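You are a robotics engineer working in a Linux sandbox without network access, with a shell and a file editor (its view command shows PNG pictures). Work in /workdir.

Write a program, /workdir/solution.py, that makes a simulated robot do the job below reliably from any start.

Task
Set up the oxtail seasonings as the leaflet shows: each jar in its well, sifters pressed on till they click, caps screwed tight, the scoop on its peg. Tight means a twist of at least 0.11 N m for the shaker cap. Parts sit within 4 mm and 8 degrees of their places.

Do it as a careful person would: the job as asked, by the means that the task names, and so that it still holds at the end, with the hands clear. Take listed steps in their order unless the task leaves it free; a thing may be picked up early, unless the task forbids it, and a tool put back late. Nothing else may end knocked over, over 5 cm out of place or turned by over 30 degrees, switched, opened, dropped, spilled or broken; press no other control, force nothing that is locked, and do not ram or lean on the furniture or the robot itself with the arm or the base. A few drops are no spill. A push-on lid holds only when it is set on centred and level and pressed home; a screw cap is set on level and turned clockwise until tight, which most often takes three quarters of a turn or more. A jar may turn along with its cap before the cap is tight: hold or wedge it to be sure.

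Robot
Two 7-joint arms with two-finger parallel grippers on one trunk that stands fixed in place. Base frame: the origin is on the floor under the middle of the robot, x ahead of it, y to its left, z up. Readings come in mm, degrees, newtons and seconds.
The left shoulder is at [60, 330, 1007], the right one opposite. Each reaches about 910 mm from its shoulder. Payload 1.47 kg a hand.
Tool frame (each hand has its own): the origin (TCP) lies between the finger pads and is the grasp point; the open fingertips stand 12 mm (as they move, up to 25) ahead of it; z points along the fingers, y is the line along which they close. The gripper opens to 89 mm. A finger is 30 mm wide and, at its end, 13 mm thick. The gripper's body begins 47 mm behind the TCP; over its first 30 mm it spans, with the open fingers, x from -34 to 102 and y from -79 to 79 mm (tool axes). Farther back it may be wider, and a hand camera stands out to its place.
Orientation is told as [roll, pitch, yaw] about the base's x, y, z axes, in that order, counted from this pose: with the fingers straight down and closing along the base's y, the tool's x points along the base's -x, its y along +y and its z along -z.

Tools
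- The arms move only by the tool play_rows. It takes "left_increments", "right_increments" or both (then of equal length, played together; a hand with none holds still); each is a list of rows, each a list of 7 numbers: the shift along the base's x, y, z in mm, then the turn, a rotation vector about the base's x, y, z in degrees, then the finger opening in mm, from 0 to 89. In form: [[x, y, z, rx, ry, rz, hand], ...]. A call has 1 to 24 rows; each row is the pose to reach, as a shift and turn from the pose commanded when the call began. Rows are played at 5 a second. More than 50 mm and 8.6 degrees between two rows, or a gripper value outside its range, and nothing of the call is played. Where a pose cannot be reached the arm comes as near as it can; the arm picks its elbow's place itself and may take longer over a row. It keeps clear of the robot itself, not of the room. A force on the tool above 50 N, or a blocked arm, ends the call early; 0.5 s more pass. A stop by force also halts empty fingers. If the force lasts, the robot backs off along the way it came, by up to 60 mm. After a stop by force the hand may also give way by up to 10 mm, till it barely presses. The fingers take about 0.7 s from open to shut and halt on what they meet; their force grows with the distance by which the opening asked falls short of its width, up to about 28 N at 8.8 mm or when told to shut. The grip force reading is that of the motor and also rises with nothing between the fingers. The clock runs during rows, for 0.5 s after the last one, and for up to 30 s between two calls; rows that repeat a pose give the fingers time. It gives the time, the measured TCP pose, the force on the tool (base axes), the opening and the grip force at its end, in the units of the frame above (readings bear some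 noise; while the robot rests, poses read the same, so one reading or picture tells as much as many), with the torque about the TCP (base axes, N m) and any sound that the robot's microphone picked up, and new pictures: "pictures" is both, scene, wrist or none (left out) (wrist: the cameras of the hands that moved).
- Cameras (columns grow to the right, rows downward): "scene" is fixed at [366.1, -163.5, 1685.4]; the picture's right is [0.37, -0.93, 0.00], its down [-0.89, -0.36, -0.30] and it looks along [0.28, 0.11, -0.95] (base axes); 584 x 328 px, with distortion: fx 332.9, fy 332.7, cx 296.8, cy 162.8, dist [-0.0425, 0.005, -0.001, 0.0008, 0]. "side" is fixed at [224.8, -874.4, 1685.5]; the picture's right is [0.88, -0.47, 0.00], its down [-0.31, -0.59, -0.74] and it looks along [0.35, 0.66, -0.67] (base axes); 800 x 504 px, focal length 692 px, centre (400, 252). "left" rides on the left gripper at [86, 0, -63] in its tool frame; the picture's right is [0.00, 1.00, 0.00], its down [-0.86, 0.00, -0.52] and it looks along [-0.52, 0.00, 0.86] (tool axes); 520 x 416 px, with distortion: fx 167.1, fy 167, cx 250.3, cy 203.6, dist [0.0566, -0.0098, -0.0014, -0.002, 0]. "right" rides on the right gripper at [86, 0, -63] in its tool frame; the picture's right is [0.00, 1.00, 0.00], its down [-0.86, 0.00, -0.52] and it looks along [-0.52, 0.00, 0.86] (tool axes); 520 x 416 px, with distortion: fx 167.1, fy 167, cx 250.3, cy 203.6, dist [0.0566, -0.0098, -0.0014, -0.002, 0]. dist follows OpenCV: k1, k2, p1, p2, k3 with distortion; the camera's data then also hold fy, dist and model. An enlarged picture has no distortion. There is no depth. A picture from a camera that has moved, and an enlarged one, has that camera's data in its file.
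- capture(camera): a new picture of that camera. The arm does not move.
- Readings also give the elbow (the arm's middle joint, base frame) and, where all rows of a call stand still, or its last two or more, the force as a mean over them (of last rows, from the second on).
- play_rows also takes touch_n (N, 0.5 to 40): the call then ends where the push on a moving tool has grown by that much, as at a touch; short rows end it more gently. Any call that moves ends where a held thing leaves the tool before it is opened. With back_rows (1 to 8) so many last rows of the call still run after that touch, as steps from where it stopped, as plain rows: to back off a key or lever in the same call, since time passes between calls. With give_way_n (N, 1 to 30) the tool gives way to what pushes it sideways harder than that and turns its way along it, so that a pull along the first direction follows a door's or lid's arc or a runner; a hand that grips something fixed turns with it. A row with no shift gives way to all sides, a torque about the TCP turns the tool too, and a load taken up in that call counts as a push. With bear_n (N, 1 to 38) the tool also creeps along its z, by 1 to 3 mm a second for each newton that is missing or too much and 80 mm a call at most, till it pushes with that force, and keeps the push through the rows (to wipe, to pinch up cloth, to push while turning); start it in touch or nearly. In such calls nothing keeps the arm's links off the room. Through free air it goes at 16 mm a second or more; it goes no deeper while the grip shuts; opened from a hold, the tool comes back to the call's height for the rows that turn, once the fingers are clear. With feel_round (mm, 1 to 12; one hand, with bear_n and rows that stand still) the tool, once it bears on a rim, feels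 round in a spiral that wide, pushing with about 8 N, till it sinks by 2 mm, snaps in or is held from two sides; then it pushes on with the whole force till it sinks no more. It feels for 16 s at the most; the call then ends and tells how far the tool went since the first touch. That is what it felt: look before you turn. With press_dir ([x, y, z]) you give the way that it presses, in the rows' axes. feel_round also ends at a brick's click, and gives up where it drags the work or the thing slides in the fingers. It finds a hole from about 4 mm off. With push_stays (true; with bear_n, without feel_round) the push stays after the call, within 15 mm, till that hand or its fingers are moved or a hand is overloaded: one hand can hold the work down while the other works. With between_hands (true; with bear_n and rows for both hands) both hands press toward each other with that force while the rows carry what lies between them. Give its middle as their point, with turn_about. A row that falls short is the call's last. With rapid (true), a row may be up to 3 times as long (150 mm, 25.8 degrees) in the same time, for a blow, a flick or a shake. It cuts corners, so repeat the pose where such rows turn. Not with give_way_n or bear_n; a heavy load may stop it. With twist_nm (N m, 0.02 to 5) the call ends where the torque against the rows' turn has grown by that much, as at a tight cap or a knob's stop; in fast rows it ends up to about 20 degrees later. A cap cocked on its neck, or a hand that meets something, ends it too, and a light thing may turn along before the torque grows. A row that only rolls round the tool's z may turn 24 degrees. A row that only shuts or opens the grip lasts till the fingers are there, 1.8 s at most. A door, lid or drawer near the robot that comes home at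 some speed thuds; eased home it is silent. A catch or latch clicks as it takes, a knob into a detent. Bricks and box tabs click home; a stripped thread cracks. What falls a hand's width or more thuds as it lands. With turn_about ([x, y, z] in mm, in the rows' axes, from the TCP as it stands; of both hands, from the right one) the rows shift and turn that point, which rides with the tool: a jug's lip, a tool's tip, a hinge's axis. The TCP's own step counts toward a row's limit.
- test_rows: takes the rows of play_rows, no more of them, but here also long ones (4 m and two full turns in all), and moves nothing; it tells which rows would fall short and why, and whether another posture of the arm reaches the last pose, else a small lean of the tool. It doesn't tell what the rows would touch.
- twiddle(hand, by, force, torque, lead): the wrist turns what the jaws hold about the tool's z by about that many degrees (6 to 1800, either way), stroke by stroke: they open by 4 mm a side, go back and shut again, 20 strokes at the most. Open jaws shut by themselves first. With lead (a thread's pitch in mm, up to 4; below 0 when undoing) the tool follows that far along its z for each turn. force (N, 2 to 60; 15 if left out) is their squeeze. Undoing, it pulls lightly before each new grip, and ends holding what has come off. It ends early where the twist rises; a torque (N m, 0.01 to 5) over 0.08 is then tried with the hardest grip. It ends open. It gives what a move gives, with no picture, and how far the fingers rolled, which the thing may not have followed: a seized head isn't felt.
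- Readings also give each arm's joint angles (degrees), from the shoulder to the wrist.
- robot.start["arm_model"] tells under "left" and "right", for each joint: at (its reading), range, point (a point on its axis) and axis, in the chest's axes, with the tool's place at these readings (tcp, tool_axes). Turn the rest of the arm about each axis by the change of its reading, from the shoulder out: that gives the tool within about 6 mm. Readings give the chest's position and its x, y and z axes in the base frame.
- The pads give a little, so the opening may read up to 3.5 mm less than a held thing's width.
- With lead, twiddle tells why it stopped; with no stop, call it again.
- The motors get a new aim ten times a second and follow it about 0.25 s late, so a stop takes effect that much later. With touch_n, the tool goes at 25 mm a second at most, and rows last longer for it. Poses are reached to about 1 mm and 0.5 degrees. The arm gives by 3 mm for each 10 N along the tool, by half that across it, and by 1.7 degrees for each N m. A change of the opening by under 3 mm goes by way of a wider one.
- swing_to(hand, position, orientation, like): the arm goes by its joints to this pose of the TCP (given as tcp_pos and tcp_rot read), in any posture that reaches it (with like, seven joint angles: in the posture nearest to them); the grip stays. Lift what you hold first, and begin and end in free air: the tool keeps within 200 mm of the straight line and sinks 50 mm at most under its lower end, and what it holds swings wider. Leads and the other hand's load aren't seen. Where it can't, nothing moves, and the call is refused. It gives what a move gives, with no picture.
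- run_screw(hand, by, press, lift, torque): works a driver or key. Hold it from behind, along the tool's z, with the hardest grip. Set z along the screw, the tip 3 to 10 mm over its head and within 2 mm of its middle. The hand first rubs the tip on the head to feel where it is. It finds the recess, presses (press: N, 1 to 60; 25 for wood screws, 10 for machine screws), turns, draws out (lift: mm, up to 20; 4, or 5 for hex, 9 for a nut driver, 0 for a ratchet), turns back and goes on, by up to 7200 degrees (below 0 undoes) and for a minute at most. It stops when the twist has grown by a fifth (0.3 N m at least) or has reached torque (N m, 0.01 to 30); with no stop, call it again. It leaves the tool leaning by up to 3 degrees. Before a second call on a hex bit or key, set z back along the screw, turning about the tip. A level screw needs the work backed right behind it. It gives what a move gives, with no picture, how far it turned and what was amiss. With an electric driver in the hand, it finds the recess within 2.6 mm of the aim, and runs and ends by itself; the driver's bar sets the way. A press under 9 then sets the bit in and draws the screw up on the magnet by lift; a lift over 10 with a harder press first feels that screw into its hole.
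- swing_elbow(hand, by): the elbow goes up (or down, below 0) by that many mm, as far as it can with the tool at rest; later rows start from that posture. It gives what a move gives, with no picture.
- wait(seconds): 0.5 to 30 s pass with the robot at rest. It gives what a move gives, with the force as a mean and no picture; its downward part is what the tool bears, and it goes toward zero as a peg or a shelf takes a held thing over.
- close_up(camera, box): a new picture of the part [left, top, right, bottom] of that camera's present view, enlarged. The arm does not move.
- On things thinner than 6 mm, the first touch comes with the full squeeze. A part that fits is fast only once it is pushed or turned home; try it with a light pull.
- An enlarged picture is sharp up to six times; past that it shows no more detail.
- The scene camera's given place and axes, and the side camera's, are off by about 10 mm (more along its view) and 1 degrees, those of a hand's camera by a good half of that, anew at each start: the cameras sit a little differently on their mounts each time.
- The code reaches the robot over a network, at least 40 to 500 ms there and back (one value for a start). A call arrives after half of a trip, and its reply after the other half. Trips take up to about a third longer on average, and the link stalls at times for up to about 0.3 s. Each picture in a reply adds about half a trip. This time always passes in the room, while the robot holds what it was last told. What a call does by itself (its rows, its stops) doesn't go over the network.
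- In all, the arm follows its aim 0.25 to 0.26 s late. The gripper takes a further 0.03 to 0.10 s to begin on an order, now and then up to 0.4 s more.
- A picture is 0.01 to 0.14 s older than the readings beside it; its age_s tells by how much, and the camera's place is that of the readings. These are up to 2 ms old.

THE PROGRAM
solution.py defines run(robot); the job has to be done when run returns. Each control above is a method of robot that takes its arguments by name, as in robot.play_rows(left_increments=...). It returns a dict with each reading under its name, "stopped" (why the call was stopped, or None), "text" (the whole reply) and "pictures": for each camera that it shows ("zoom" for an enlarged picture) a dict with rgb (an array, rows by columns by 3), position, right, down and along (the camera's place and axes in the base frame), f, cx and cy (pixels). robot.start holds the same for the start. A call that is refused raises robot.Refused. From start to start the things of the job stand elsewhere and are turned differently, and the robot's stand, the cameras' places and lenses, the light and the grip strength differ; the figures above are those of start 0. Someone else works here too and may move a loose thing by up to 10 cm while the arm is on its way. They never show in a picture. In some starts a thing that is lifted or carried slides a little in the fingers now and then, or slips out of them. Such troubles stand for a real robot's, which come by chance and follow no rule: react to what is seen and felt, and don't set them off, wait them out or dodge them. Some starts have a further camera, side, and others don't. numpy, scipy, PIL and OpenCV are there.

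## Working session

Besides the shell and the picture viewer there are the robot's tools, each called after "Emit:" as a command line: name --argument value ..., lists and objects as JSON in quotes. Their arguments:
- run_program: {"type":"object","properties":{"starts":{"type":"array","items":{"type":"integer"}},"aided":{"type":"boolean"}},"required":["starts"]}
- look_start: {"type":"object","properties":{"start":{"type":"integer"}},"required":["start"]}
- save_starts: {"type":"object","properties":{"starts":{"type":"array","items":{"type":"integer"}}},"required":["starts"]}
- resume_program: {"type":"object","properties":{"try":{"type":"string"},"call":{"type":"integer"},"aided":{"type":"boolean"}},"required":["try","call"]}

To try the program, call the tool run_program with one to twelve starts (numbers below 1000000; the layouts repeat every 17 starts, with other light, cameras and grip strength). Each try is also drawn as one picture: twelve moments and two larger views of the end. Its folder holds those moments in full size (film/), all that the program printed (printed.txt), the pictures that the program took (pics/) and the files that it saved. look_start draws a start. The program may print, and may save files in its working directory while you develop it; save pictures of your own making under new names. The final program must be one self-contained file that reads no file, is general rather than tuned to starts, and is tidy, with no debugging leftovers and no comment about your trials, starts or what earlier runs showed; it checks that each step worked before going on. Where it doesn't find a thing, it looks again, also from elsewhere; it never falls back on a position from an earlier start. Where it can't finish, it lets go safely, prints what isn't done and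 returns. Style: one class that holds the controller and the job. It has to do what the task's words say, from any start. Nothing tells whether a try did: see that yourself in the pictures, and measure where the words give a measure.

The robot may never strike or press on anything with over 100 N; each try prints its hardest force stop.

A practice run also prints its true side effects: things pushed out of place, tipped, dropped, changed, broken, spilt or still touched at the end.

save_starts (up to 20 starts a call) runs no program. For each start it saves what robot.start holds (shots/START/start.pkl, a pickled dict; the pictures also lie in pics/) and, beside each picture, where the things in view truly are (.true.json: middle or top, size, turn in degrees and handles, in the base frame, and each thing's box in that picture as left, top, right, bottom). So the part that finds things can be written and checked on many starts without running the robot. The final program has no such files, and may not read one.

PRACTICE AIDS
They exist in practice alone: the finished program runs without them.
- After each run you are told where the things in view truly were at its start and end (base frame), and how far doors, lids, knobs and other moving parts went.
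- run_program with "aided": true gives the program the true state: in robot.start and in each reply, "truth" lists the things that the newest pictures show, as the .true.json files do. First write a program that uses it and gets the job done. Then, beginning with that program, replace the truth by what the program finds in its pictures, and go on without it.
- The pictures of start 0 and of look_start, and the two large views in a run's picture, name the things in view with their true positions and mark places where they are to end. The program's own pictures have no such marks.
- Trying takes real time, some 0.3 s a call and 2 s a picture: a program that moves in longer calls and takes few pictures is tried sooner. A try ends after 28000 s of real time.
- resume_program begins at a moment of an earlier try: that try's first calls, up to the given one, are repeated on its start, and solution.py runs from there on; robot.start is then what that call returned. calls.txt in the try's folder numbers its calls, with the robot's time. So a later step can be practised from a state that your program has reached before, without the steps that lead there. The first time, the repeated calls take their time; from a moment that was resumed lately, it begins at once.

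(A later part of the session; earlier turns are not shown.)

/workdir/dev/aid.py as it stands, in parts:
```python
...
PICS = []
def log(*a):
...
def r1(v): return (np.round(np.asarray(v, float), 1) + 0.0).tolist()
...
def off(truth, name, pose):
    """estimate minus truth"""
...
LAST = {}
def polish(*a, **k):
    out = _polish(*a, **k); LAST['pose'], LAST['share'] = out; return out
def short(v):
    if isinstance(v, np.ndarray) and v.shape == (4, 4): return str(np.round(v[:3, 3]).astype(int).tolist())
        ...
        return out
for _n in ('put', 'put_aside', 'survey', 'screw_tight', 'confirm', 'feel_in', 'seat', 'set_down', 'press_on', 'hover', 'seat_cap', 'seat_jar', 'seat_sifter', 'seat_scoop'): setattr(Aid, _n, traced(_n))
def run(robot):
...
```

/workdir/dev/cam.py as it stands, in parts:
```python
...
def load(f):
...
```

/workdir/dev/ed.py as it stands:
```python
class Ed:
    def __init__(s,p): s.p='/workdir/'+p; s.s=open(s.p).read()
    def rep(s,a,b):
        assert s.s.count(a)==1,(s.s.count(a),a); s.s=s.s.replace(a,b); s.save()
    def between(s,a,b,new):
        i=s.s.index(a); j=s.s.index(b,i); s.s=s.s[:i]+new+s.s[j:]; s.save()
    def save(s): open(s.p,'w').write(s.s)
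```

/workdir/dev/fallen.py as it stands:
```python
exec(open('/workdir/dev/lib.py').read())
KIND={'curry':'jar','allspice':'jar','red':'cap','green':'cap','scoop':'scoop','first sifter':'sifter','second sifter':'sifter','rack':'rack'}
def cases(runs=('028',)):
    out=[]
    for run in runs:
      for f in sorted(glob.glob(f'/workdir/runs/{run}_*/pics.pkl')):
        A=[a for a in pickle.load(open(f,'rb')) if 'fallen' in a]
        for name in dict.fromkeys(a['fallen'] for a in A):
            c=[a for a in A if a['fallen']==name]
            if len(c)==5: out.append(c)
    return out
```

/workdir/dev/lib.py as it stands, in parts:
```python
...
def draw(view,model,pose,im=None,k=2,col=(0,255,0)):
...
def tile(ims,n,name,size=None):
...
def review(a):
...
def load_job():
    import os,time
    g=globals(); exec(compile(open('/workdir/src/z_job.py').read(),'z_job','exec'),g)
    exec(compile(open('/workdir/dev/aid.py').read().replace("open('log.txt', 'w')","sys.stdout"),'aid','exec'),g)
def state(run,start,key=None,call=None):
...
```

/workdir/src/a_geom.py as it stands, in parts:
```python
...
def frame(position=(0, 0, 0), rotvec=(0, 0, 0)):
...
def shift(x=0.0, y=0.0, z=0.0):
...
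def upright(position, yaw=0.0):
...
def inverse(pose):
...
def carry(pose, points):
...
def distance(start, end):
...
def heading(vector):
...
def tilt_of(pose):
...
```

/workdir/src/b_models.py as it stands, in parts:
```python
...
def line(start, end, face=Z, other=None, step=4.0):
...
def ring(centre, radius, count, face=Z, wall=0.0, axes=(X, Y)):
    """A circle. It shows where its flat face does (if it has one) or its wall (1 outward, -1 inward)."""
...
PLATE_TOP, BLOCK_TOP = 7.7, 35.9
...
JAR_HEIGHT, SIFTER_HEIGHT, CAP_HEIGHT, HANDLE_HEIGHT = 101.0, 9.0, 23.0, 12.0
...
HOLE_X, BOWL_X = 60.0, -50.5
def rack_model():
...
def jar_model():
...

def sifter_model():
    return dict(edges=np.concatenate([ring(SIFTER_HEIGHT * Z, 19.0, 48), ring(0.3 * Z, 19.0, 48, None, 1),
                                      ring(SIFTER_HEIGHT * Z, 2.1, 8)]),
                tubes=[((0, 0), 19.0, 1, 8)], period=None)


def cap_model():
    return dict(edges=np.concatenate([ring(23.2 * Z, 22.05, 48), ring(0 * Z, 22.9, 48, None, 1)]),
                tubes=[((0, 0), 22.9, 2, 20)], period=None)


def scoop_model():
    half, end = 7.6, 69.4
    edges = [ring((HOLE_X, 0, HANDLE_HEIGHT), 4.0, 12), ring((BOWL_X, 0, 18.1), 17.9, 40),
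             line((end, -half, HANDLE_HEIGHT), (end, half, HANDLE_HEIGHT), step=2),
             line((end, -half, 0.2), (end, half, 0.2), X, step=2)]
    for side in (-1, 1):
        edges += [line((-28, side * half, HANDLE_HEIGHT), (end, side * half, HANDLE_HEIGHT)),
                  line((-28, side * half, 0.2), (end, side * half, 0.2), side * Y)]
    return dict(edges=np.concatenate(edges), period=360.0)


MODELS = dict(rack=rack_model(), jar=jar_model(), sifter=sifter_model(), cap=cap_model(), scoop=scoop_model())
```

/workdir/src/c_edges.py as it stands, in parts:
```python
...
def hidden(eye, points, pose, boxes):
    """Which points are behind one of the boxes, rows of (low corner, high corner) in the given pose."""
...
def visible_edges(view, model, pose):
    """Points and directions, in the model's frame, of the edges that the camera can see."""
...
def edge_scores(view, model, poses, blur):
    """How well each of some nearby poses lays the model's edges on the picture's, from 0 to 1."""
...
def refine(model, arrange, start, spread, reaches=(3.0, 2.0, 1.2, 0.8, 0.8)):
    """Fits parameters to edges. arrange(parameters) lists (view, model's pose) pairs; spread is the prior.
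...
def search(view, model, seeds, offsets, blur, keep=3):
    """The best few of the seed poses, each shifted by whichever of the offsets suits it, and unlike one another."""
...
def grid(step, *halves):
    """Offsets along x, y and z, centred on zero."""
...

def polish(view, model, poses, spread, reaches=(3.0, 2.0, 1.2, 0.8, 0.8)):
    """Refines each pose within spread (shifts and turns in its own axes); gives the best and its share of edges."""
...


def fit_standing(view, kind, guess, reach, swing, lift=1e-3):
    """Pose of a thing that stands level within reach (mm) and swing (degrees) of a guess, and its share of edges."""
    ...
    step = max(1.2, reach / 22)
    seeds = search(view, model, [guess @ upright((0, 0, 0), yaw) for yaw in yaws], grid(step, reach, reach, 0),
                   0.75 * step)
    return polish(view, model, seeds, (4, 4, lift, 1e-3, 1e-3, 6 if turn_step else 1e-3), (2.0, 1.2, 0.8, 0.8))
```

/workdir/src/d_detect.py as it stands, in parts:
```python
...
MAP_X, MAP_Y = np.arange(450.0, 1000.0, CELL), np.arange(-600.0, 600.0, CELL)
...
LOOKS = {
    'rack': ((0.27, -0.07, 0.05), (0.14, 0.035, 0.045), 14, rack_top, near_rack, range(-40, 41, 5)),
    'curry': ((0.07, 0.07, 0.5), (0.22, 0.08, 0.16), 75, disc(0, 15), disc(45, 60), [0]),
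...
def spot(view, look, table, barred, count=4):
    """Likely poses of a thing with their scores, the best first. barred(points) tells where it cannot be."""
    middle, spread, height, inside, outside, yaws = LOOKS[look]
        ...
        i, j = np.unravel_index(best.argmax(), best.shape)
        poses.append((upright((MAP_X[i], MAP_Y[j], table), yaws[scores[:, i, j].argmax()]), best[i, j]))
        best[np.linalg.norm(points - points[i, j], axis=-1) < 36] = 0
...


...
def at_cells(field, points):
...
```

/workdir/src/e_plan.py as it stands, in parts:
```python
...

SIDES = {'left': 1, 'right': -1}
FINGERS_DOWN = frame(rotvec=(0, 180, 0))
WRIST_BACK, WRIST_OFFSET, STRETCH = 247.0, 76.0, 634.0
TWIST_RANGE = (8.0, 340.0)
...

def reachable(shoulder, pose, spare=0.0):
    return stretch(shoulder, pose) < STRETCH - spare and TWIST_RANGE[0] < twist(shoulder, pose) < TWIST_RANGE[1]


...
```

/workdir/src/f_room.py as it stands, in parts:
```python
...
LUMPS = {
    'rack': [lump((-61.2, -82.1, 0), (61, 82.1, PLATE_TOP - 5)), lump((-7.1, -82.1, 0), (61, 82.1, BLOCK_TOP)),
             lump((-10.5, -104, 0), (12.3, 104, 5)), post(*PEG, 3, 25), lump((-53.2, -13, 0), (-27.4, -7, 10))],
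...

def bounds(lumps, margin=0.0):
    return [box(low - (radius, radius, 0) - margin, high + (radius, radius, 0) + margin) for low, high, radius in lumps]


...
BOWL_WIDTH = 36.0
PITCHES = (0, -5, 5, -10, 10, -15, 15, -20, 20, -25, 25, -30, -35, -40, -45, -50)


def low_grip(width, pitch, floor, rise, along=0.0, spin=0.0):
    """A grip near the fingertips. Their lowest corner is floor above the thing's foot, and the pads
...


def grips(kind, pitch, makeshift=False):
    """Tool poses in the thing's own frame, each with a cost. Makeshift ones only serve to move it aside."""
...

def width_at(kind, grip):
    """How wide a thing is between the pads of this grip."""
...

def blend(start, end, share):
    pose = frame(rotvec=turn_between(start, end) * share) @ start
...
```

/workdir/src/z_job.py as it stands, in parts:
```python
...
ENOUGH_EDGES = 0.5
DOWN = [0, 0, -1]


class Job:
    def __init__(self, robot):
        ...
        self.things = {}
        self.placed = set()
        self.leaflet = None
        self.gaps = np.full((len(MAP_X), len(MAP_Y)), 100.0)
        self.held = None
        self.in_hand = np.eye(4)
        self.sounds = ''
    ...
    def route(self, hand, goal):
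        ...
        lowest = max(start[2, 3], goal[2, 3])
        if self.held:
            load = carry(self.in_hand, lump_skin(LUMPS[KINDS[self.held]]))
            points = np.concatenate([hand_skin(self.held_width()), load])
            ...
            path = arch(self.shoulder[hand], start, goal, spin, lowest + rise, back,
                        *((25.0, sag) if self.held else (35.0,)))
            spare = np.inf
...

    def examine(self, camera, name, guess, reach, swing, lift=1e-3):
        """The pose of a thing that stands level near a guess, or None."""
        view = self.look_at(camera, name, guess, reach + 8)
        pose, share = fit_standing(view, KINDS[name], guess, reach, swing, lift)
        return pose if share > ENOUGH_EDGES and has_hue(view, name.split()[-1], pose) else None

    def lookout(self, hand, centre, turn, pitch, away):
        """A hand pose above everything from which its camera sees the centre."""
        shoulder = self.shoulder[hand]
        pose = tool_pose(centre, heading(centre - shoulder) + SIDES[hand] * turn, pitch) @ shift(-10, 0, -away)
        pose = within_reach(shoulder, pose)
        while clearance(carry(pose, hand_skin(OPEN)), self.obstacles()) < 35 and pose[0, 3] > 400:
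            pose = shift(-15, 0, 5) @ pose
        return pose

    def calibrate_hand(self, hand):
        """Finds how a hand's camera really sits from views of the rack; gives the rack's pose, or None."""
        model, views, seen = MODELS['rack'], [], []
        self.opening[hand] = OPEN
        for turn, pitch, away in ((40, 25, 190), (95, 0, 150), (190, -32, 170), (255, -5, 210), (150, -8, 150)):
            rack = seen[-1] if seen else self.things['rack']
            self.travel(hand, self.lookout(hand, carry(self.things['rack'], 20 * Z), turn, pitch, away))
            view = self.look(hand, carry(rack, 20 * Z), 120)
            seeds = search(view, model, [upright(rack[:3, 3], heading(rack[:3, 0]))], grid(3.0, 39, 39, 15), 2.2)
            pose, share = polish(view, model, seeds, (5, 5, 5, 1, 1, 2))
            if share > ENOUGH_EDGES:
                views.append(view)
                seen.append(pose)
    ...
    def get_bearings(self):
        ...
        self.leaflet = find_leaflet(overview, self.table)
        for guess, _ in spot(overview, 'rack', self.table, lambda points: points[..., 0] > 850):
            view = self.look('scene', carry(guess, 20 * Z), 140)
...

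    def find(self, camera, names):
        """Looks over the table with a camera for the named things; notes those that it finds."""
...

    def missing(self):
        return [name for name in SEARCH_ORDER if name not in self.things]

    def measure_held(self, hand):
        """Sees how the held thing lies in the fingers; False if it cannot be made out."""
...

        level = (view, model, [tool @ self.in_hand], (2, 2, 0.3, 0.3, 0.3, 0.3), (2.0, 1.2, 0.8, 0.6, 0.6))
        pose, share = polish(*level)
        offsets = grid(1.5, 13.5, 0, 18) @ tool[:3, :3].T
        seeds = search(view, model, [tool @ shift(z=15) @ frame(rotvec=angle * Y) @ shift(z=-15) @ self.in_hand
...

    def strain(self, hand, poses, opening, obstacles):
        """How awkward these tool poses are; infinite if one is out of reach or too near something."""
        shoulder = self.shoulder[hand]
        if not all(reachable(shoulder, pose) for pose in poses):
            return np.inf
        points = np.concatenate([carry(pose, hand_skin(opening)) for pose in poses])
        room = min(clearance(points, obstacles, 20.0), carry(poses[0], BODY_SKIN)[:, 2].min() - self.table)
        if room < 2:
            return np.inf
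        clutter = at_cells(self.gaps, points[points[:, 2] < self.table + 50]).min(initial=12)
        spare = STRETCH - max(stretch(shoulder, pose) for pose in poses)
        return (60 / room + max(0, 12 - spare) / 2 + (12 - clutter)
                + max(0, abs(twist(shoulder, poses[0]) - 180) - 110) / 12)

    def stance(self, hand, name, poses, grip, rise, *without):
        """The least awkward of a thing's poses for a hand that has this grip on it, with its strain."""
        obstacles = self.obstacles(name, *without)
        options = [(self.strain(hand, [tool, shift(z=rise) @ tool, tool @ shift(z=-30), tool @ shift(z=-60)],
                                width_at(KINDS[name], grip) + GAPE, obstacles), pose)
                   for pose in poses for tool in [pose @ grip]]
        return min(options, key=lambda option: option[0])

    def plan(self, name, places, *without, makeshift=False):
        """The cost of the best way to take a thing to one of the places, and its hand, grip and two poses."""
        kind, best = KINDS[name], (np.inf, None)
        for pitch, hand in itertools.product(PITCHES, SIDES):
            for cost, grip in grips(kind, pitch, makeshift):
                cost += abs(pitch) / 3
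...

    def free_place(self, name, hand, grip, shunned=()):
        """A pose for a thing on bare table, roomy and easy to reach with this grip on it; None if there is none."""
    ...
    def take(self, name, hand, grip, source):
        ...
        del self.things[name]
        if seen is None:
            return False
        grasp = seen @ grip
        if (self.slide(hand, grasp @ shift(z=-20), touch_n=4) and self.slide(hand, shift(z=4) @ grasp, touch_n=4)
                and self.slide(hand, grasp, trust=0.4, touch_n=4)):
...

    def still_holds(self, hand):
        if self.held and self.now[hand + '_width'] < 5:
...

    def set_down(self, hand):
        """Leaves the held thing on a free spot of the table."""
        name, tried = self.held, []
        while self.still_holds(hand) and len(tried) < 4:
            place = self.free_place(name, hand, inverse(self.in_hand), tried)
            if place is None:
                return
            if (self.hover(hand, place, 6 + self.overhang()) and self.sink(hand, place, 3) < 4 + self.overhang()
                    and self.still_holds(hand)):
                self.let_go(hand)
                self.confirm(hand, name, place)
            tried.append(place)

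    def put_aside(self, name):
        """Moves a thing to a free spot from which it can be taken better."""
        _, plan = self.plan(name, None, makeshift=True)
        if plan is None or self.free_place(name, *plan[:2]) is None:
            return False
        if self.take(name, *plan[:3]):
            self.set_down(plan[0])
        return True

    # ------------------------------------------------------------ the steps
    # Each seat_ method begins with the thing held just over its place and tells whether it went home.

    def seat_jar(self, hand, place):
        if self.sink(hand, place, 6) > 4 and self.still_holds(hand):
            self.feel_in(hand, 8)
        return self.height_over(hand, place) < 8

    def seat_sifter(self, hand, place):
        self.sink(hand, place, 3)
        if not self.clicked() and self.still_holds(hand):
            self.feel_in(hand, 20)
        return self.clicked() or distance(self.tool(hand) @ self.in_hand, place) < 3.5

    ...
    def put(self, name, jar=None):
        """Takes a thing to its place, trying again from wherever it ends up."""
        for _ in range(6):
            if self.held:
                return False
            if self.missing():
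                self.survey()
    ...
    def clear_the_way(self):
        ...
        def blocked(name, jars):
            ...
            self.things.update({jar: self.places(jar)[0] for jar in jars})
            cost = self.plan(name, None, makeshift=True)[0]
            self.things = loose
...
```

View /workdir/tmp/a.png

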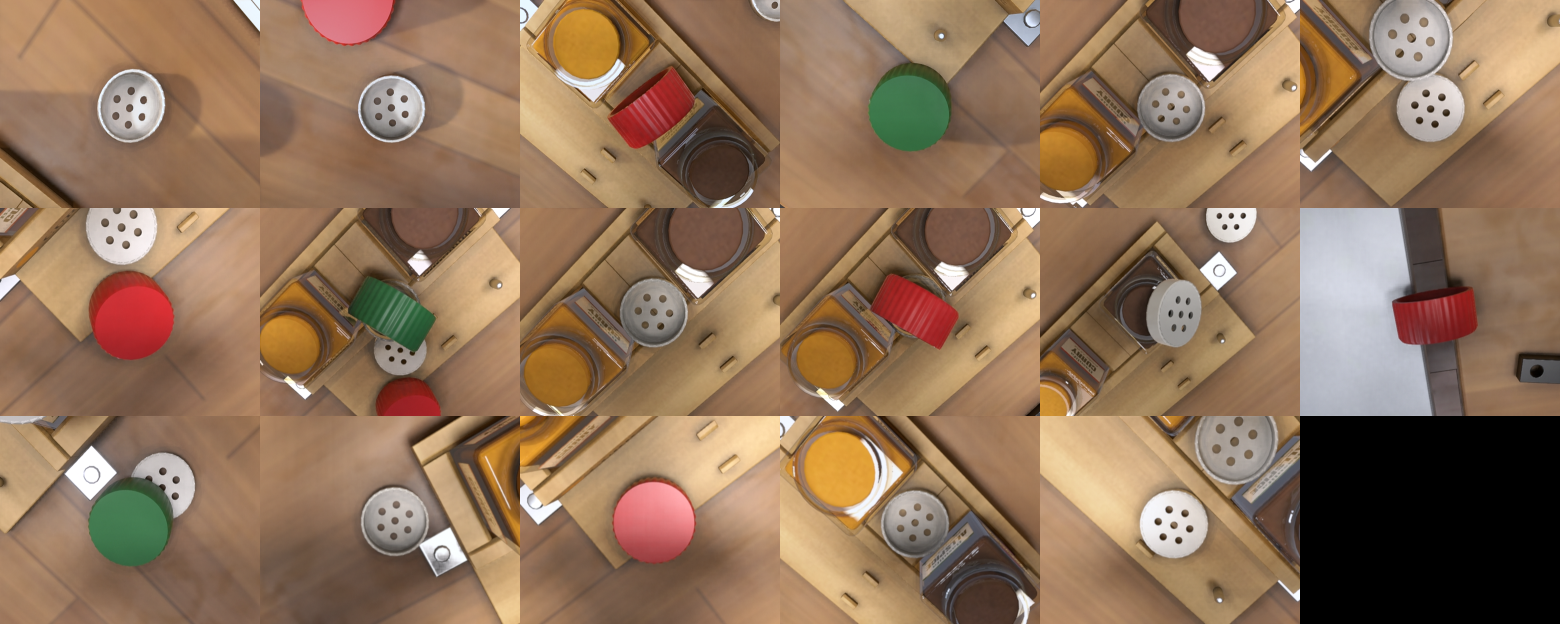

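```bash
cd /workdir && python3 - <<'E'
exec(open('dev/ed.py').read())
b=Ed('src/b_models.py')
b.between("def sifter_model","MODELS =",'''def sifter_model():
    top = SIFTER_HEIGHT * Z
    return dict(edges=np.concatenate([ring(top, 19.0, 48, Z, 1), ring(0.3 * Z, 19.0, 48, -Z, 1), ring(top, 2.1, 8),
                                      ring(0 * Z, 17.3, 48, -Z), ring(top - 1.5 * Z, 2.1, 8, -Z)]),
                tubes=[((0, 0), 19.0, 1, 8)], period=None)


def cap_model():
    return dict(edges=np.concatenate([ring(23.2 * Z, 22.05, 48, Z, 1), ring(0 * Z, 22.9, 48, -Z, 1),
                                      ring(0 * Z, 19.9, 48, -Z)]),
                tubes=[((0, 0), 22.9, 2, 20)], period=None)


def scoop_model():
    half, end = 7.6, 69.4
    edges = [ring((BOWL_X, 0, 18.1), 17.9, 40), ring((BOWL_X, 0, 0), 17.9, 40, -Z)]
    for z, face in ((HANDLE_HEIGHT, Z), (0.2, -Z)):
        edges += [ring((HOLE_X, 0, z), 4.0, 12, face), line((end, -half, z), (end, half, z), face, X, step=2)]
        edges += [line((-28, side * half, z), (end, side * half, z), face, side * Y) for side in (-1, 1)]
    return dict(edges=np.concatenate(edges), period=360.0)


''')
c=Ed('src/c_edges.py')
c.between("def polish(view","def fit_standing",'''def nudged(pose, change):
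    """The pose, shifted by the first three numbers and turned about its own origin by the rest, in the base frame."""
    return frame(pose[:3, 3] + change[:3], change[3:]) @ frame(-pose[:3, 3]) @ pose


def polish(views, model, poses, spread, reaches=(3.0, 2.0, 1.2, 0.8, 0.8)):
    """Refines each pose within spread (shifts and turns); gives the poses, each with its share of edges."""
    results = []
    for pose in poses:
        values, shares = refine(model, lambda v: [(view, nudged(pose, v)) for view in views], np.zeros(6), spread,
                                reaches)
        results.append((nudged(pose, values), np.mean(shares)))
    return sorted(results, key=lambda result: -result[1])


''')
c.between("    seeds = search(view, model, [guess @ upright","\x00" if 0 else "    return polish(view, model, seeds, (4","""    seeds = search(view, model, [nudged(guess, (0, 0, 0, 0, 0, yaw)) for yaw in yaws], grid(step, reach, reach, 0),
                   0.75 * step)
""")
c.rep("    return polish(view, model, seeds, (4, 4, lift, 1e-3, 1e-3, 6 if turn_step else 1e-3), (2.0, 1.2, 0.8, 0.8))\n",'''    return polish([view], model, seeds, (4, 4, lift, 1e-3, 1e-3, 6 if turn_step else 1e-3), (2.0, 1.2, 0.8, 0.8))[0]


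def fit_fallen(views, kind, middles):
    """Pose of a thing that lies any way up with its middle near one of these points, and its share of edges."""
    model, seeds = MODELS[kind], []
    yaw_step, tips = ATTITUDES[kind]
    for tip in tips:
        for yaw in np.arange(0, model['period'] or 1 if tip % 180 == 0 else 360, yaw_step):
            poses = np.repeat([frame(rotvec=yaw * Z) @ frame(rotvec=tip * X) @ shift(z=-MIDDLE[kind])], len(middles), 0)
            poses[:, :3, 3] += middles
            scores = sum(edge_scores(view, model, poses, 2.0) for view in views)
            seeds.append((scores.max(), poses[scores.argmax()]))
    seeds = [pose for _, pose in sorted(seeds, key=lambda seed: -seed[0])[:6]]
    turned_over = [pose @ shift(z=2 * MIDDLE[kind]) @ frame(rotvec=180 * X) for pose in seeds[:3]]
    return max(polish(views, model, seeds + turned_over, (5, 5, 5, 10, 10, 10)),
               key=lambda fit: (fit[1] - 0.6) * sum(len(visible_edges(view, model, fit[0])[0]) for view in views))
''')
b.rep("MODELS = dict(rack=rack_model(), jar=jar_model(), sifter=sifter_model(), cap=cap_model(), scoop=scoop_model())\n",'''MODELS = dict(rack=rack_model(), jar=jar_model(), sifter=sifter_model(), cap=cap_model(), scoop=scoop_model())
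MIDDLE = dict(jar=JAR_HEIGHT / 2, sifter=SIFTER_HEIGHT / 2, cap=CAP_HEIGHT / 2, scoop=HANDLE_HEIGHT / 2)
# How a fallen thing may lie: the step between its turns about the upright, and its turns about its own x.
ATTITUDES = dict(jar=(7.5, (0, 90)), sifter=(24, range(0, 181, 20)), cap=(20, range(0, 181, 18)),
                 scoop=(4, (0, 90, 180, 270)))
''')
e=Ed('src/z_job.py')
e.rep("pose, share = polish(view, model, seeds, (5, 5, 5, 1, 1, 2))","pose, share = polish([view], model, seeds, (5, 5, 5, 1, 1, 2))[0]")
e.rep('''        level = (view, model, [tool @ self.in_hand], (2, 2, 0.3, 0.3, 0.3, 0.3), (2.0, 1.2, 0.8, 0.6, 0.6))
        pose, share = polish(*level)
''','''        (pose, share), = polish([view], model, [tool @ self.in_hand], (2, 2, 0.3, 0.3, 0.3, 0.3),
                                (2.0, 1.2, 0.8, 0.6, 0.6))
''')
a=Ed('dev/aid.py')
a.rep("LAST['pose'], LAST['share'] = out; return out","LAST['pose'], LAST['share'] = out[0]; return out")
E
cat > dev/ev_fallen.py <<'E'
exec(open('/workdir/dev/fallen.py').read())
import time
from multiprocessing import Pool
C=pickle.load(open('/workdir/tmp/cases.pkl','rb'))
def one(i):
    c=C[i]; name=c[0]['fallen']; kind=KIND[name]; t=c[0]['true']; true=np.array(t['centre'],float); things={k:v for k,v in c[0]['things'].items() if k!=name}
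    over=review(c[0]); eye=over['pose'][:3,3]
    def barred(points):
        mask=points[...,0]>890
        for k,p in things.items():
            if KIND[k]==kind: mask|=hidden(eye,eye+(points-eye)*1.6,p,bounds(LUMPS[kind],-2.0))
        return mask
    S=spot(over,name.split()[-1],740,barred); h=LOOKS[name.split()[-1]][2]
    onplane=eye+(true-eye)*(740+h-eye[2])/(true[2]-eye[2])
    d=[np.linalg.norm(p[:2,3]-onplane[:2]) for p,_ in S]; k=int(np.argmin(d)) if S else -1
    if k<0 or d[k]>25: return f'{i} {name[-6:]} NOT SPOTTED {np.round(d)}',None
    g=S[k][0][:3,3]+h*Z; ray=(eye-g)/(eye-g)[2]
    middles=(g+np.arange(4-h,116-h,3.0)[:,None,None]*ray+grid(3.0,9,9,0)).reshape(-1,3)
    views=[review(c[2]),review(c[4])] if len(sys.argv)<2 else [review(a) for a in c[2:]]
    for v in views: v['screens']=v['screens']+[(p,bounds(LUMPS[KIND[k]],-3.0)[:1]) for k,p in things.items() if KIND[k]=='jar']
    t0=time.time(); pose,share=fit_fallen(views,kind,middles)
    im=cv2.resize(draw(views[0],MODELS[kind],pose,k=1),(260,208),interpolation=cv2.INTER_AREA)
    return f"{i} {name[-6:]} rank {k} score {S[k][1]:.2f} d{d[k]:.0f} share {share:.2f} off {np.round(carry(pose,MIDDLE[kind]*Z)-true,1)} tilt {tilt_of(pose):.0f}/{t['tilt']} hue {[has_hue(v,name.split()[-1],pose) for v in views]} {time.time()-t0:.0f}s",im
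R=Pool(2).map(one,range(len(C)),1)
for r in R: print(r[0])
tile([r[1] for r in R if r[1] is not None],6,'a')
E
OMP_NUM_THREADS=1 python3 dev/ev_fallen.py
```

```text
0 sifter rank 0 score 0.88 d1 share 0.88 off [-0.6  0.5  0.4] tilt 179/180 hue [True, True] 39s
1 sifter rank 0 score 0.91 d2 share 0.89 off [-0.3  0.2  0.1] tilt 180/180 hue [True, True] 39s
2 red rank 0 score 0.38 d1 share 0.77 off [-1.   0.8  0.1] tilt 90/90 hue [True, True] 40s
3 green rank 0 score 0.34 d7 share 0.84 off [-0.3  0.2 -0.6] tilt 10/11 hue [True, True] 49s
4 sifter rank 0 score 0.69 d2 share 0.72 off [ 0.5 -1.5  2.3] tilt 163/180 hue [True, True] 36s
5 sifter rank 0 score 0.77 d2 share 0.96 off [ 0.8 -0.7  0.1] tilt 1/0 hue [True, True] 30s
6 red rank 0 score 0.84 d6 share 0.77 off [ 0.6  0.  -0.5] tilt 17/17 hue [True, True] 43s
7 green rank 0 score 0.43 d4 share 0.85 off [ 0.7 -0.9 -1.6] tilt 78/78 hue [True, True] 41s
8 sifter rank 0 score 0.54 d0 share 0.90 off [0.6 0.6 0.7] tilt 177/180 hue [True, True] 32s
9 red rank 0 score 0.49 d5 share 0.80 off [-0.2 -0.2 -0.3] tilt 99/101 hue [True, True] 38s
10 sifter rank 0 score 0.63 d5 share 0.71 off [ 19.6   5.3 -42.5] tilt 46/47 hue [True, False] 18s
11 red rank 0 score 0.30 d5 share 0.82 off [0.9 0.9 0.3] tilt 89/89 hue [True, True] 44s
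12 green rank 0 score 0.62 d4 share 0.89 off [ 0.1  0.3 -0.7] tilt 14/14 hue [True, True] 51s
13 sifter rank 0 score 0.51 d5 share 0.88 off [0.4 0.2 0.1] tilt 180/180 hue [True, True] 27s
14 red rank 0 score 0.92 d2 share 0.88 off [ 0.6  0.7 -0.3] tilt 0/0 hue [True, True] 45s
15 sifter rank 2 score 0.48 d2 share 0.90 off [0.6 0.1 0.9] tilt 178/180 hue [True, True] 35s
16 sifter rank 0 score 0.90 d1 share 0.95 off [-0.1 -0.2  1.1] tilt 0/0 hue [True, True] 36s
```

```bash
cd /workdir && python3 - <<'E'
exec(open('dev/ed.py').read())
c=Ed('src/c_edges.py')
c.rep("scores = sum(edge_scores(view, model, poses, 2.0) for view in views)","scores = sum(edge_scores(dict(view, screens=[]), model, poses, 2.3) for view in views)")
d=Ed('dev/ev_fallen.py')
d.rep("np.arange(4-h,116-h,3.0)[:,None,None]*ray+grid(3.0,9,9,0)","np.arange(4-h,116-h,4.0)[:,None,None]*ray+grid(4.0,8,8,0)")
E
OMP_NUM_THREADS=1 python3 dev/ev_fallen.py 3 | cut -c1-125
```

```text
0 sifter rank 0 score 0.88 d1 share 0.87 off [-0.7  0.3  0.6] tilt 179/180 hue [True, True, True] 22s
1 sifter rank 0 score 0.91 d2 share 0.94 off [-0.3  0.1  0.2] tilt 180/180 hue [True, True, True] 21s
2 red rank 0 score 0.38 d1 share 0.87 off [-0.3  0.3  0.6] tilt 90/90 hue [True, True, True] 26s
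3 green rank 0 score 0.34 d7 share 0.81 off [-0.3  0.2 -0.5] tilt 11/11 hue [True, True, True] 21s
4 sifter rank 0 score 0.69 d2 share 0.69 off [ 1.1 -0.5  0.6] tilt 176/180 hue [True, True, True] 18s
5 sifter rank 0 score 0.77 d2 share 0.92 off [ 1.  -0.7 -0. ] tilt 0/0 hue [True, True, True] 19s
6 red rank 0 score 0.84 d6 share 0.82 off [ 0.8 -0.2 -0.4] tilt 18/17 hue [True, True, True] 26s
7 green rank 0 score 0.43 d4 share 0.74 off [ 0.9 -0.7 -0.8] tilt 78/78 hue [True, True, True] 31s
8 sifter rank 0 score 0.54 d0 share 0.89 off [0.6 0.5 0.7] tilt 179/180 hue [True, True, True] 24s
9 red rank 0 score 0.49 d5 share 0.90 off [ 0.2  0.5 -1.6] tilt 79/101 hue [True, True, True] 32s
10 sifter rank 0 score 0.63 d5 share 0.88 off [ 0.1  0.7 -1. ] tilt 47/47 hue [True, True, True] 25s
11 red rank 0 score 0.30 d5 share 0.79 off [ 1.   1.  -0.1] tilt 89/89 hue [True, True, True] 28s
12 green rank 0 score 0.62 d4 share 0.87 off [ 0.2  0.4 -0.8] tilt 15/14 hue [True, True, True] 31s
13 sifter rank 0 score 0.51 d5 share 0.89 off [0.4 0.2 0.1] tilt 179/180 hue [True, True, True] 17s
14 red rank 0 score 0.92 d2 share 0.92 off [ 0.6  0.7 -0.3] tilt 0/0 hue [True, True, True] 24s
15 sifter rank 2 score 0.48 d2 share 0.90 off [ 0.5 -0.   1.1] tilt 179/180 hue [True, True, True] 20s
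16 sifter rank 0 score 0.90 d1 share 0.96 off [-0.2 -0.2  1.2] tilt 1/0 hue [True, True, True] 17s
```

```bash
cd /workdir && python3 - <<'E'
exec(open('dev/ed.py').read())
c=Ed('src/c_edges.py')
c.between("def fit_standing","    model, seeds = MODELS[kind], []",'''def turned_over(kind, pose):
    return pose @ shift(z=2 * MIDDLE[kind]) @ frame(rotvec=180 * X)


def best_borne_out(views, model, fits):
    """Of fits that show different edges, the one that meets the most and misses the fewest."""
    return max(fits, key=lambda fit: (fit[1] - 0.6) * sum(len(visible_edges(view, model, fit[0])[0]) for view in views))


def fit_standing(view, kind, guess, reach, swing, lift=1e-3, either_way=False):
    """Pose of a thing within reach (mm) and swing (degrees about the upright) of a guess, and its share of edges."""
    model = MODELS[kind]
    turn_step = {'jar': 7.5, 'scoop': 2.0, 'rack': 1.5}.get(kind)
    swing = min(swing, (model['period'] or 0) / 2)
    yaws = grid(turn_step, swing)[:, 0] if turn_step else [0]
    step = max(1.2, reach / 22)
    seeds = search(view, model, [nudged(guess, (0, 0, 0, 0, 0, yaw)) for yaw in yaws], grid(step, reach, reach, 0),
                   0.75 * step)
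    limits = (4, 4, lift, 1e-3, 1e-3, 6 if turn_step else 1e-3), (2.0, 1.2, 0.8, 0.8)
    fits = polish([view], model, seeds, *limits)[:1]
    if either_way:
        fits += polish([view], model, [turned_over(kind, fits[0][0])], *limits)
    return best_borne_out([view], model, fits)


def fit_fallen(views, kind, middles):
    """Pose of a thing that lies any way up with its middle near one of these points, and its share of edges."""
''')
c.between("    turned_over = [pose @","\x00" if 0 else "               key=lambda fit: (fit[1] - 0.6) * sum(len(visible_edges(view, model, fit[0])[0]) for view in views))\n","""    seeds += [turned_over(kind, pose) for pose in seeds[:3]]
    pose, share = best_borne_out(views, model, polish(views, model, seeds, (5, 5, 5, 10, 10, 10)))
    lean = np.degrees(np.cross(pose[:3, 2], Z * np.sign(pose[2, 2])))
    if np.linalg.norm(lean) < (1.5 if kind == 'scoop' else 5):
        pose = nudged(pose @ shift(z=MIDDLE[kind]), (0, 0, 0, *lean)) @ shift(z=-MIDDLE[kind])
    return pose, share
@@""")
c.rep("@@               key=lambda fit: (fit[1] - 0.6) * sum(len(visible_edges(view, model, fit[0])[0]) for view in views))\n","")

r=Ed('src/f_room.py')
r.rep("lump((-7.1, -82.1, 0), (61, 82.1, BLOCK_TOP)),","lump((-7.1, -82.1, 0), (61, 82.1, BLOCK_TOP - 3)),")
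r.rep("def bounds(lumps",'''# What a fallen thing may rest on, in the rack's frame.
FLOORS = [lump((-900, -900, -90), (900, 900, 0)), lump((-61.2, -82.1, 0), (61, 82.1, PLATE_TOP)),
          lump((-7.1, -82.1, 0), (61, 82.1, BLOCK_TOP))]


def bounds(lumps''')
r.rep("}\n\n\n# What a fallen","}\n# What a fallen")
r.rep("def low_grip(",'''# Turns that lay a thing on its top or side, each with how far below its middle its grips then count from.
OVERTURNS = {'jar': [(90 * Y, 54), (-90 * Y, 54)], 'scoop': [(90 * X, 6), (180 * X, 6), (-90 * X, 6)],
             'sifter': [(180 * X, 4.5), (90 * Y, 10), (-90 * Y, 10)],
             'cap': [(180 * X, 11.5), (90 * Y, 13), (-90 * Y, 13)]}


def low_grip(''')
r.rep("-45, -50)\n\n\n# Turns","-45, -50)\n# Turns")
r.between("def grips(kind","def width_at",'''def grips(kind, pitch):
    """Tool poses, in the thing's own frame, with which it can be put in its place; each with a cost."""
    if kind == 'jar':
        return [(0, tool_pose((0, 0, 68), 0, pitch))]
    if kind == 'sifter':
        return [(0, low_grip(WIDTHS[kind], pitch, 1.3, 2.0))]
    if kind == 'cap':
        return [(0, low_grip(WIDTHS[kind], pitch, 4.0, 5.0))]
    return [(cost + (spin == 0) * 2, low_grip(WIDTHS[kind], pitch, 3.0, 2.5, along, spin))
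            for cost, along in ((0, -12.5), (2, 32)) for spin in (180, 0)]


def makeshift_grips(kind, pitch):
    """All grips that serve to move a thing aside, also when it lies on its top or side."""
    found = grips(kind, pitch)
    found += [(cost + 15, frame(MIDDLE[kind] * Z, turn) @ shift(z=-depth) @ grip)
              for turn, depth in OVERTURNS[kind] for cost, grip in found]
    if kind == 'scoop':
        found += [(3 + abs(skew) / 12, low_grip(BOWL_WIDTH, pitch, 3.0, 4.0, BOWL_X, spin + skew))
                  for spin in (180, 0) for skew in (0, -12, 12, -24, 24)]
    return found


''')
r.rep("def blend(start",'''def awkwardness(shoulder, poses):
    """How near the arm comes to the end of its reach or of its last joint; infinite if it would pass one."""
    if not all(reachable(shoulder, pose) for pose in poses):
        return np.inf
    spare = STRETCH - max(stretch(shoulder, pose) for pose in poses)
    return max(0, 12 - spare) / 2 + max(0, abs(twist(shoulder, poses[0]) - 180) - 110) / 12


def hanging(pose):
    """The pose with the fingers turned straight down, the shortest way."""
    turn = Rotation.align_vectors([-Z], [pose[:3, 2]])[0].as_rotvec(degrees=True)
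    return nudged(pose, (0, 0, 0, *turn))


def blend(start''')
p=Ed('src/e_plan.py')
p.rep('''def reachable(shoulder, pose, spare=0.0):
    return stretch(shoulder, pose) < STRETCH - spare and''','''def reachable(shoulder, pose):
    return stretch(shoulder, pose) < STRETCH and''')
p.rep("SIDES = {'left': 1, 'right': -1}\n","SIDES = {'left': 1, 'right': -1}\nOTHER = {'left': 'right', 'right': 'left'}\n")

e=Ed('src/z_job.py')
e.rep("        self.placed = set()\n","        self.placed = set()\n        self.upset = set()\n")
e.rep("DOWN = [0, 0, -1]\n","DOWN = [0, 0, -1]\nMEETING = (585, 0, 950)\n")
e.rep("        if self.held:\n            load =","        loaded = self.held and not self.opening[hand]\n        if loaded:\n            load =")
e.rep("*((25.0, sag) if self.held else (35.0,))","*((25.0, sag) if loaded else (35.0,))")
e.between("    def examine(self","    def lookout(",'''    def examine(self, camera, name, guess, reach, swing, lift=1e-3):
        """The pose of a thing that lies near a guess, or None."""
        view, kind = self.look_at(camera, name, guess, reach + 8), KINDS[name]
        either_way = kind in self.upset and MODELS[kind]['period'] is None
        pose, share = fit_standing(view, kind, guess, reach, swing, lift, either_way)
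        return pose if share > ENOUGH_EDGES and has_hue(view, name.split()[-1], pose) else None

    def inspect(self, name, eye, point):
        """The pose of a thing that lies any way up and at any height on the line from an eye to a point, or None."""
        kind, hand = KINDS[name], 'left' if point[1] > 0 else 'right'
        top = 116 if np.linalg.norm(point[:2] - self.things['rack'][:2, 3]) < 150 else 56
        ray = point + np.outer(self.table + np.arange(4, top, 4) - point[2], (eye - point) / (eye - point)[2])
        reach = {'jar': 24, 'scoop': 12}.get(kind, 8)
        self.call_up(hand)
        self.opening[hand] = OPEN
        views = []
        for turn, pitch in ((70, 0), (160, -10), (250, 0)):
            self.travel(hand, self.lookout(hand, ray.mean(0), turn, pitch, 170 - top / 4))
            views.append(self.look(hand, ray.mean(0), top / 2 + (40 if reach == 8 else 85)))
            views[-1]['screens'] += [(self.things[jar], bounds(LUMPS['jar'], -3.0)[:1])
                                     for jar in WELLS if jar in self.things]
        pose, share = fit_fallen(views, kind, (ray[:, None] + grid(4.0, reach, reach, 0)).reshape(-1, 3))
        new = all(distance(pose, other) > 20 for key, other in self.things.items() if KINDS[key] == kind)
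        coloured = sum(has_hue(view, name.split()[-1], pose) for view in views) > 1
        return pose if share > ENOUGH_EDGES + 0.1 and coloured and new else None

''')
e.between("    def find(self","    def missing(",'''    def find(self, camera):
        """Looks over the table with a camera for the missing things; those that may have fallen are inspected."""
        overview = self.look(camera)
        eye = overview['pose'][:3, 3]

        def barred(points, kind):
            mask = np.zeros(points.shape[:-1], bool)
            for name, pose in self.things.items():
                if kind not in self.upset or KINDS[name] == kind:
                    mask |= hidden(eye, eye + (points - eye) * 1.6, pose, bounds(LUMPS[KINDS[name]], -2.0))
            if self.leaflet is not None:
                behind = carry(inverse(self.leaflet), points)
                mask |= (behind[..., 0] > 0) & (np.abs(behind[..., 1]) < 240)
            return mask

        for name in sorted(self.missing(), key=lambda name: KINDS[name] in self.upset):
            kind, look = KINDS[name], name.split()[-1]
            for guess in spot(overview, look, self.table, functools.partial(barred, kind=kind)):
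                if kind in self.upset:
                    pose = self.inspect(name, eye, carry(guess, LOOKS[look][2] * Z))
                else:
                    pose = self.examine(camera, name, guess, *((24, 45) if kind == 'jar' else (12, 10)))
                if pose is not None:
                    self.things[name] = pose
                    break
        return overview

    def survey(self):
        """Finds all loose things anew; True if none is missing."""
        self.things = {name: pose for name, pose in self.things.items() if name == 'rack' or name in self.placed}
        while True:
            self.park(*SIDES)
            overview = self.find('scene')
            for (hand, side), aside in itertools.product(SIDES.items(), (0, 220)):
                if self.missing():
                    self.call_up(hand)
                    self.opening[hand] = OPEN
                    centre = carry(self.things['rack'], (0, side * aside, 0))
                    self.travel(hand, self.lookout(hand, centre, 160, -22, 260))
                    self.find(hand)
            self.gaps = clutter_gaps(overview, self.table, self.obstacles())
            lost = {KINDS[name] for name in self.missing()}
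            if lost <= self.upset:
                return not lost
            self.upset |= lost

''')
e.rep("for guess, _ in spot(overview, 'rack'","for guess in spot(overview, 'rack'")
d=Ed('src/d_detect.py')
d.rep("poses.append((upright((MAP_X[i], MAP_Y[j], table), yaws[scores[:, i, j].argmax()]), best[i, j]))","poses.append(upright((MAP_X[i], MAP_Y[j], table), yaws[scores[:, i, j].argmax()]))")
d.rep("Likely poses of a thing with their scores, the best first.","Likely poses of a thing, the best first.")

e.between("    def strain(self","    def plan(self",'''    def strain(self, hand, poses, opening, obstacles):
        """How awkward these tool poses are; infinite if one is out of reach or too near something."""
        cost = awkwardness(self.shoulder[hand], poses) if poses[0][2, 2] < -0.55 else np.inf
        if cost == np.inf:
            return cost
        points = np.concatenate([carry(pose, hand_skin(opening)) for pose in poses])
        room = min(clearance(points, obstacles, 20.0), carry(poses[0], BODY_SKIN)[:, 2].min() - self.table)
        clutter = at_cells(self.gaps, points[points[:, 2] < self.table + 50]).min(initial=12)
        return cost + 60 / room + 12 - clutter if room >= 2 else np.inf

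    def stance(self, hand, name, poses, grip, rise, *without):
        """The least awkward of a thing's poses for a hand that has this grip on it, with its strain."""
        obstacles, width, options = self.obstacles(name, *without), width_at(KINDS[name], grip), []
        for pose in poses:
            tool = pose @ grip
            strain = self.strain(hand, [tool, shift(z=rise) @ tool, tool @ shift(z=-30), tool @ shift(z=-60)],
                                 width + GAPE, obstacles)
            grounded = (strain < np.inf and tilt_of(pose) > 7
                        and clearance(carry(tool, hand_skin(width)), [(self.things['rack'], FLOORS)]) < -1)
            options.append((np.inf if grounded else strain, pose))
        return min(options, key=lambda option: option[0])

''')
e.rep("    def plan(self, name, places, *without, makeshift=False):\n        \"\"\"The cost of the best way to take a thing to one of the places, and its hand, grip and two poses.\"\"\"",
      "    def plan(self, name, places=None, *without):\n        \"\"\"The cost of the best way to take a thing, to one of the places if given; and its hand, grip and poses.\"\"\"")
e.rep("in grips(kind, pitch, makeshift):","in (grips if places else makeshift_grips)(kind, pitch):")
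e.rep("cost = self.plan(name, None, makeshift=True)[0]","cost = self.plan(name)[0]")
e.between("    def free_place(self","    def still_holds(",'''    def free_spots(self, name):
        """Poses for a thing on bare table, each with a cost, the roomiest and nearest first."""
        kind, rack = KINDS[name], self.things['rack']
        obstacles = self.obstacles(name) + [(rack @ shift(*well, PLATE_TOP), LUMPS['jar']) for well in WELLS.values()]
        points, spots = lump_skin(LUMPS[kind]), []
        for x, y in itertools.product(range(540, 700, 20), range(-300, 401, 20)):
            for yaw in range(0, 180, 30) if kind == 'scoop' else [0]:
                pose = upright((x, y, self.table), yaw)
                body = carry(pose, points)
                room = min(clearance(body, obstacles, 50.0), 1.5 * at_cells(self.gaps, body).min())
                if room > 12:
                    spots.append((0.08 * abs(y - rack[1, 3]) + 0.08 * abs(x - 590) - room, pose))
        return sorted(spots, key=lambda spot: spot[0])

    def free_place(self, name, hand, grip, shunned=()):
        """A free spot that is easy to reach with this grip on the thing; None if there is none."""
        best = (np.inf, None)
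        for cost, pose in self.free_spots(name):
            if cost + 3 < best[0] and all(distance(pose, other) > 30 for other in shunned):
                turns = [pose @ upright((0, 0, 0), yaw) for yaw in range(0, 360, 180 if name == 'scoop' else 30)]
                strain, place = self.stance(hand, name, turns, grip, 25)
                best = min(best, (cost + strain, place), key=lambda option: option[0])
        return best[1]

    def meetings(self, giver):
        """Poses in the air for the held thing, each with a grip that the other hand can then take; the best first."""
        kind, taker, held = KINDS[self.held], OTHER[giver], inverse(self.in_hand)
        giving = [(held, [lump(*part) for part in finger_boxes(self.held_width()) + BODY + CAMERA_BODY])]
        options = []
        for pitch, turn in itertools.product((0, -15, 15), alike(kind, np.eye(4))):
            for cost, grip in ((cost, turn @ grip) for cost, grip in grips(kind, pitch)):
                room = min(clearance(carry(grip @ shift(z=-back), hand_skin(WIDTHS[kind] + GAPE)), giving, 12.0)
                           for back in (0, 20, 40, 60))
                if room < 3:
                    continue
                facing = Rotation.align_vectors([SIDES[taker] * Y], [held[:3, 2] - grip[:3, 2]])[0]
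                for roll in range(0, 360, 15):
                    pose = frame(MEETING, roll * Y) @ frame(rotvec=facing.as_rotvec(degrees=True)) @ shift(z=-MIDDLE[kind])
                    tools = {giver: pose @ held, taker: pose @ grip}
                    effort = sum(awkwardness(self.shoulder[hand], [tool]) + 20 * tool[2, 2]
                                 + abs(twist(self.shoulder[hand], tool) - 180) ** 2 / 2000 for hand, tool in tools.items())
                    if effort < np.inf and all(tool[2, 2] < 0.2 for tool in tools.values()):
                        options.append((cost + abs(pitch) / 3 + 30 / room + effort, pose, grip))
        return [option[1:] for option in sorted(options, key=lambda option: option[0])]

    # ------------------------------------------------------------ taking and leaving

    def take(self, name, hand, grip, source):
        """Picks a thing up. If that fails, the thing's pose is either corrected or forgotten."""
        kind = KINDS[name]
        self.call_up(hand)
        self.opening[hand] = width_at(kind, grip) + GAPE
        above = within_reach(self.shoulder[hand], shift(z=70 if kind != 'jar' else 45) @ source @ grip @ shift(z=-45))
        seen = self.examine(hand, name, source, 14, 8) if self.travel(hand, above) else None
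        if seen is not None and self.stance(hand, name, [seen], grip, 25)[0] == np.inf:
            self.things[name] = seen
            return False
        if seen is not None:
            near = self.slide(hand, seen @ grip @ shift(z=-62 if kind == 'jar' else -48), touch_n=4)
            seen = self.examine(hand, name, seen, 5, 3) if near else None
        del self.things[name]
        if seen is None or not self.grasp(name, hand, grip, seen):
            return False
        self.slide(hand, shift(z=25) @ self.aim[hand], 9.0)
        return self.still_holds(hand)

    def grasp(self, name, hand, grip, seen):
        """Moves in on a thing from near by and shuts the fingers on it; backs off if they do not find it."""
        width, goal = width_at(KINDS[name], grip), seen @ grip
        if self.slide(hand, goal @ shift(z=-20), touch_n=4) and self.slide(hand, goal @ shift(z=-4.5), touch_n=4):
            self.slide(hand, goal, trust=0.4, touch_n=4)
            self.set_fingers(hand, 0)
        if not self.closed_on(hand, width):
            self.upset.add(KINDS[name])
            self.set_fingers(hand, width + GAPE)
            self.back_off(hand)
            return False
        self.held, self.in_hand = name, inverse(self.tool(hand)) @ seen
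        self.in_hand[1, 3] = inverse(grip)[1, 3]
        self.in_hand[:3, :3] = inverse(grip)[:3, :3]
        return True

    def hand_over(self, giver):
        """Passes a thing that is held the wrong way up to the other hand; gives the hand that then has it."""
        name, taker, width = self.held, OTHER[giver], self.held_width()
        model = MODELS[KINDS[name]]
        self.opening[taker] = WIDTHS[KINDS[name]] + GAPE
        for pose, grip in self.meetings(giver)[:12:4]:
            goals = {giver: self.holding_at(pose), taker: pose @ grip @ shift(z=-60)}
            ready = {hand: hanging(shift(y=120 * SIDES[hand]) @ goal) for hand, goal in goals.items()}
            met = (all(self.travel(hand, ready[hand]) for hand in goals) and self.still_holds(giver)
                   and all(self.slide(hand, goals[hand], 25.0) and self.arrived(hand, goals[hand]) for hand in goals))
            passed = False
            if self.still_holds(giver) and met:
                pose = self.tool(giver) @ self.in_hand
                view = self.look_at(taker, name, pose, 22)
                view['screens'] = [view['screens'][0], (self.tool(giver), finger_boxes(width))]
                seeds = search(view, model, [pose], grid(2.0, 12, 12, 12), 1.5)
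                seen, share = polish([view], model, seeds, (3, 3, 3, 2, 2, 2))[0]
                passed = self.grasp(name, taker, grip, seen if share > ENOUGH_EDGES else pose)
            if passed:
                self.set_fingers(giver, width + GAPE)
                self.back_off(giver)
            for hand in (giver, taker) if passed else (taker, giver):
                if self.aim[hand][2, 2] > -0.99 and self.aim[hand][2, 3] > MEETING[2] - 80:
                    self.slide(hand, ready[hand], 25.0)
            if passed or not self.held:
                break
        holder = taker if self.held and not self.opening[taker] else giver
        self.park(OTHER[holder])
        return holder

''')
e.rep("            self.held = None\n            self.slide(hand, shift(z=40)","            self.upset.add(KINDS[self.held])\n            self.held = None\n            self.slide(hand, shift(z=40)")
e.rep("        if seen is None:\n            del self.things[name]\n","        if seen is None:\n            self.upset.add(KINDS[name])\n            del self.things[name]\n")
e.between("    def set_down(self","    # ------------------------------------------------------------ the steps",'''    def set_down(self, hand):
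        """Stands the held thing on a free spot of the table, or failing that lays it there as it is held."""
        name, tried = self.held, []
        while self.still_holds(hand) and len(tried) < 4:
            place = self.free_place(name, hand, inverse(self.in_hand), tried)
            if place is None:
                break
            if (self.hover(hand, place, 6 + self.overhang()) and self.sink(hand, place, 3) < 4 + self.overhang()
                    and self.still_holds(hand)):
                self.let_go(hand)
                self.confirm(hand, name, place)
            tried.append(place)
        if self.still_holds(hand):
            self.upset.add(KINDS[name])
            for _, place in self.free_spots(name)[:3]:
                over = tool_pose(place[:3, 3] + 130 * Z, heading(place[:3, 3] - self.shoulder[hand]) + 180)
                if self.travel(hand, over):
                    break
            self.slide(hand, shift(z=self.table + 15 - self.aim[hand][2, 3]) @ self.aim[hand], 5.0, touch_n=3)
            if self.still_holds(hand):
                self.let_go(hand)

    def put_aside(self, name):
        """Stands a thing on a free spot from which it can be taken better."""
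        _, plan = self.plan(name)
        if plan is None:
            return False
        hand, grip, source, _ = plan
        if self.take(name, hand, grip, source):
            if self.free_place(name, hand, grip) is None:
                hand = self.hand_over(hand)
            self.set_down(hand)
        return True

''')
e.rep("        for _ in range(6):\n            if self.held:\n                return False\n","        for _ in range(8):\n")
a=Ed('dev/aid.py')
a.rep("for _n in ('put', ","for _n in ('hand_over', 'inspect', 'grasp', 'put', ")
a.rep("    def measure_held(self, hand):","""    def meetings(self, giver):
        out = super().meetings(giver)
        log('  meetings', len(out), [(r1((p @ inverse(self.in_hand))[:3, 2]), r1((p @ g)[:3, 2]), round(twist(self.shoulder[giver], p @ inverse(self.in_hand))), round(twist(self.shoulder[OTHER[giver]], p @ g))) for p, g in out[:1]])
        return out
    def measure_held(self, hand):""")
a.rep("def short(v):","""_fallen = fit_fallen
def fit_fallen(views, kind, middles):
    pose, share = _fallen(views, kind, middles)
    PICS[-1].update(fit=pose, name={'jar': 'curry', 'cap': 'red'}.get(kind, kind))
    log(f'  p{len(PICS) - 1} fallen', kind, f'{share:.2f}', r1(carry(pose, MIDDLE[kind] * Z)), f'tilt {tilt_of(pose):.0f}', off(PICS[-1]['truth'], PICS[-1]['name'].replace('sifter', 'first sifter'), pose))
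    return pose, share
def short(v):""")
E
grep -n "makeshift=\|self.find(" src/*.py dev/aid.py; dev/build.sh dev/aid.py
```

```text
src/z_job.py:348:            overview = self.find('scene')
src/z_job.py:355:                    self.find(hand)
```

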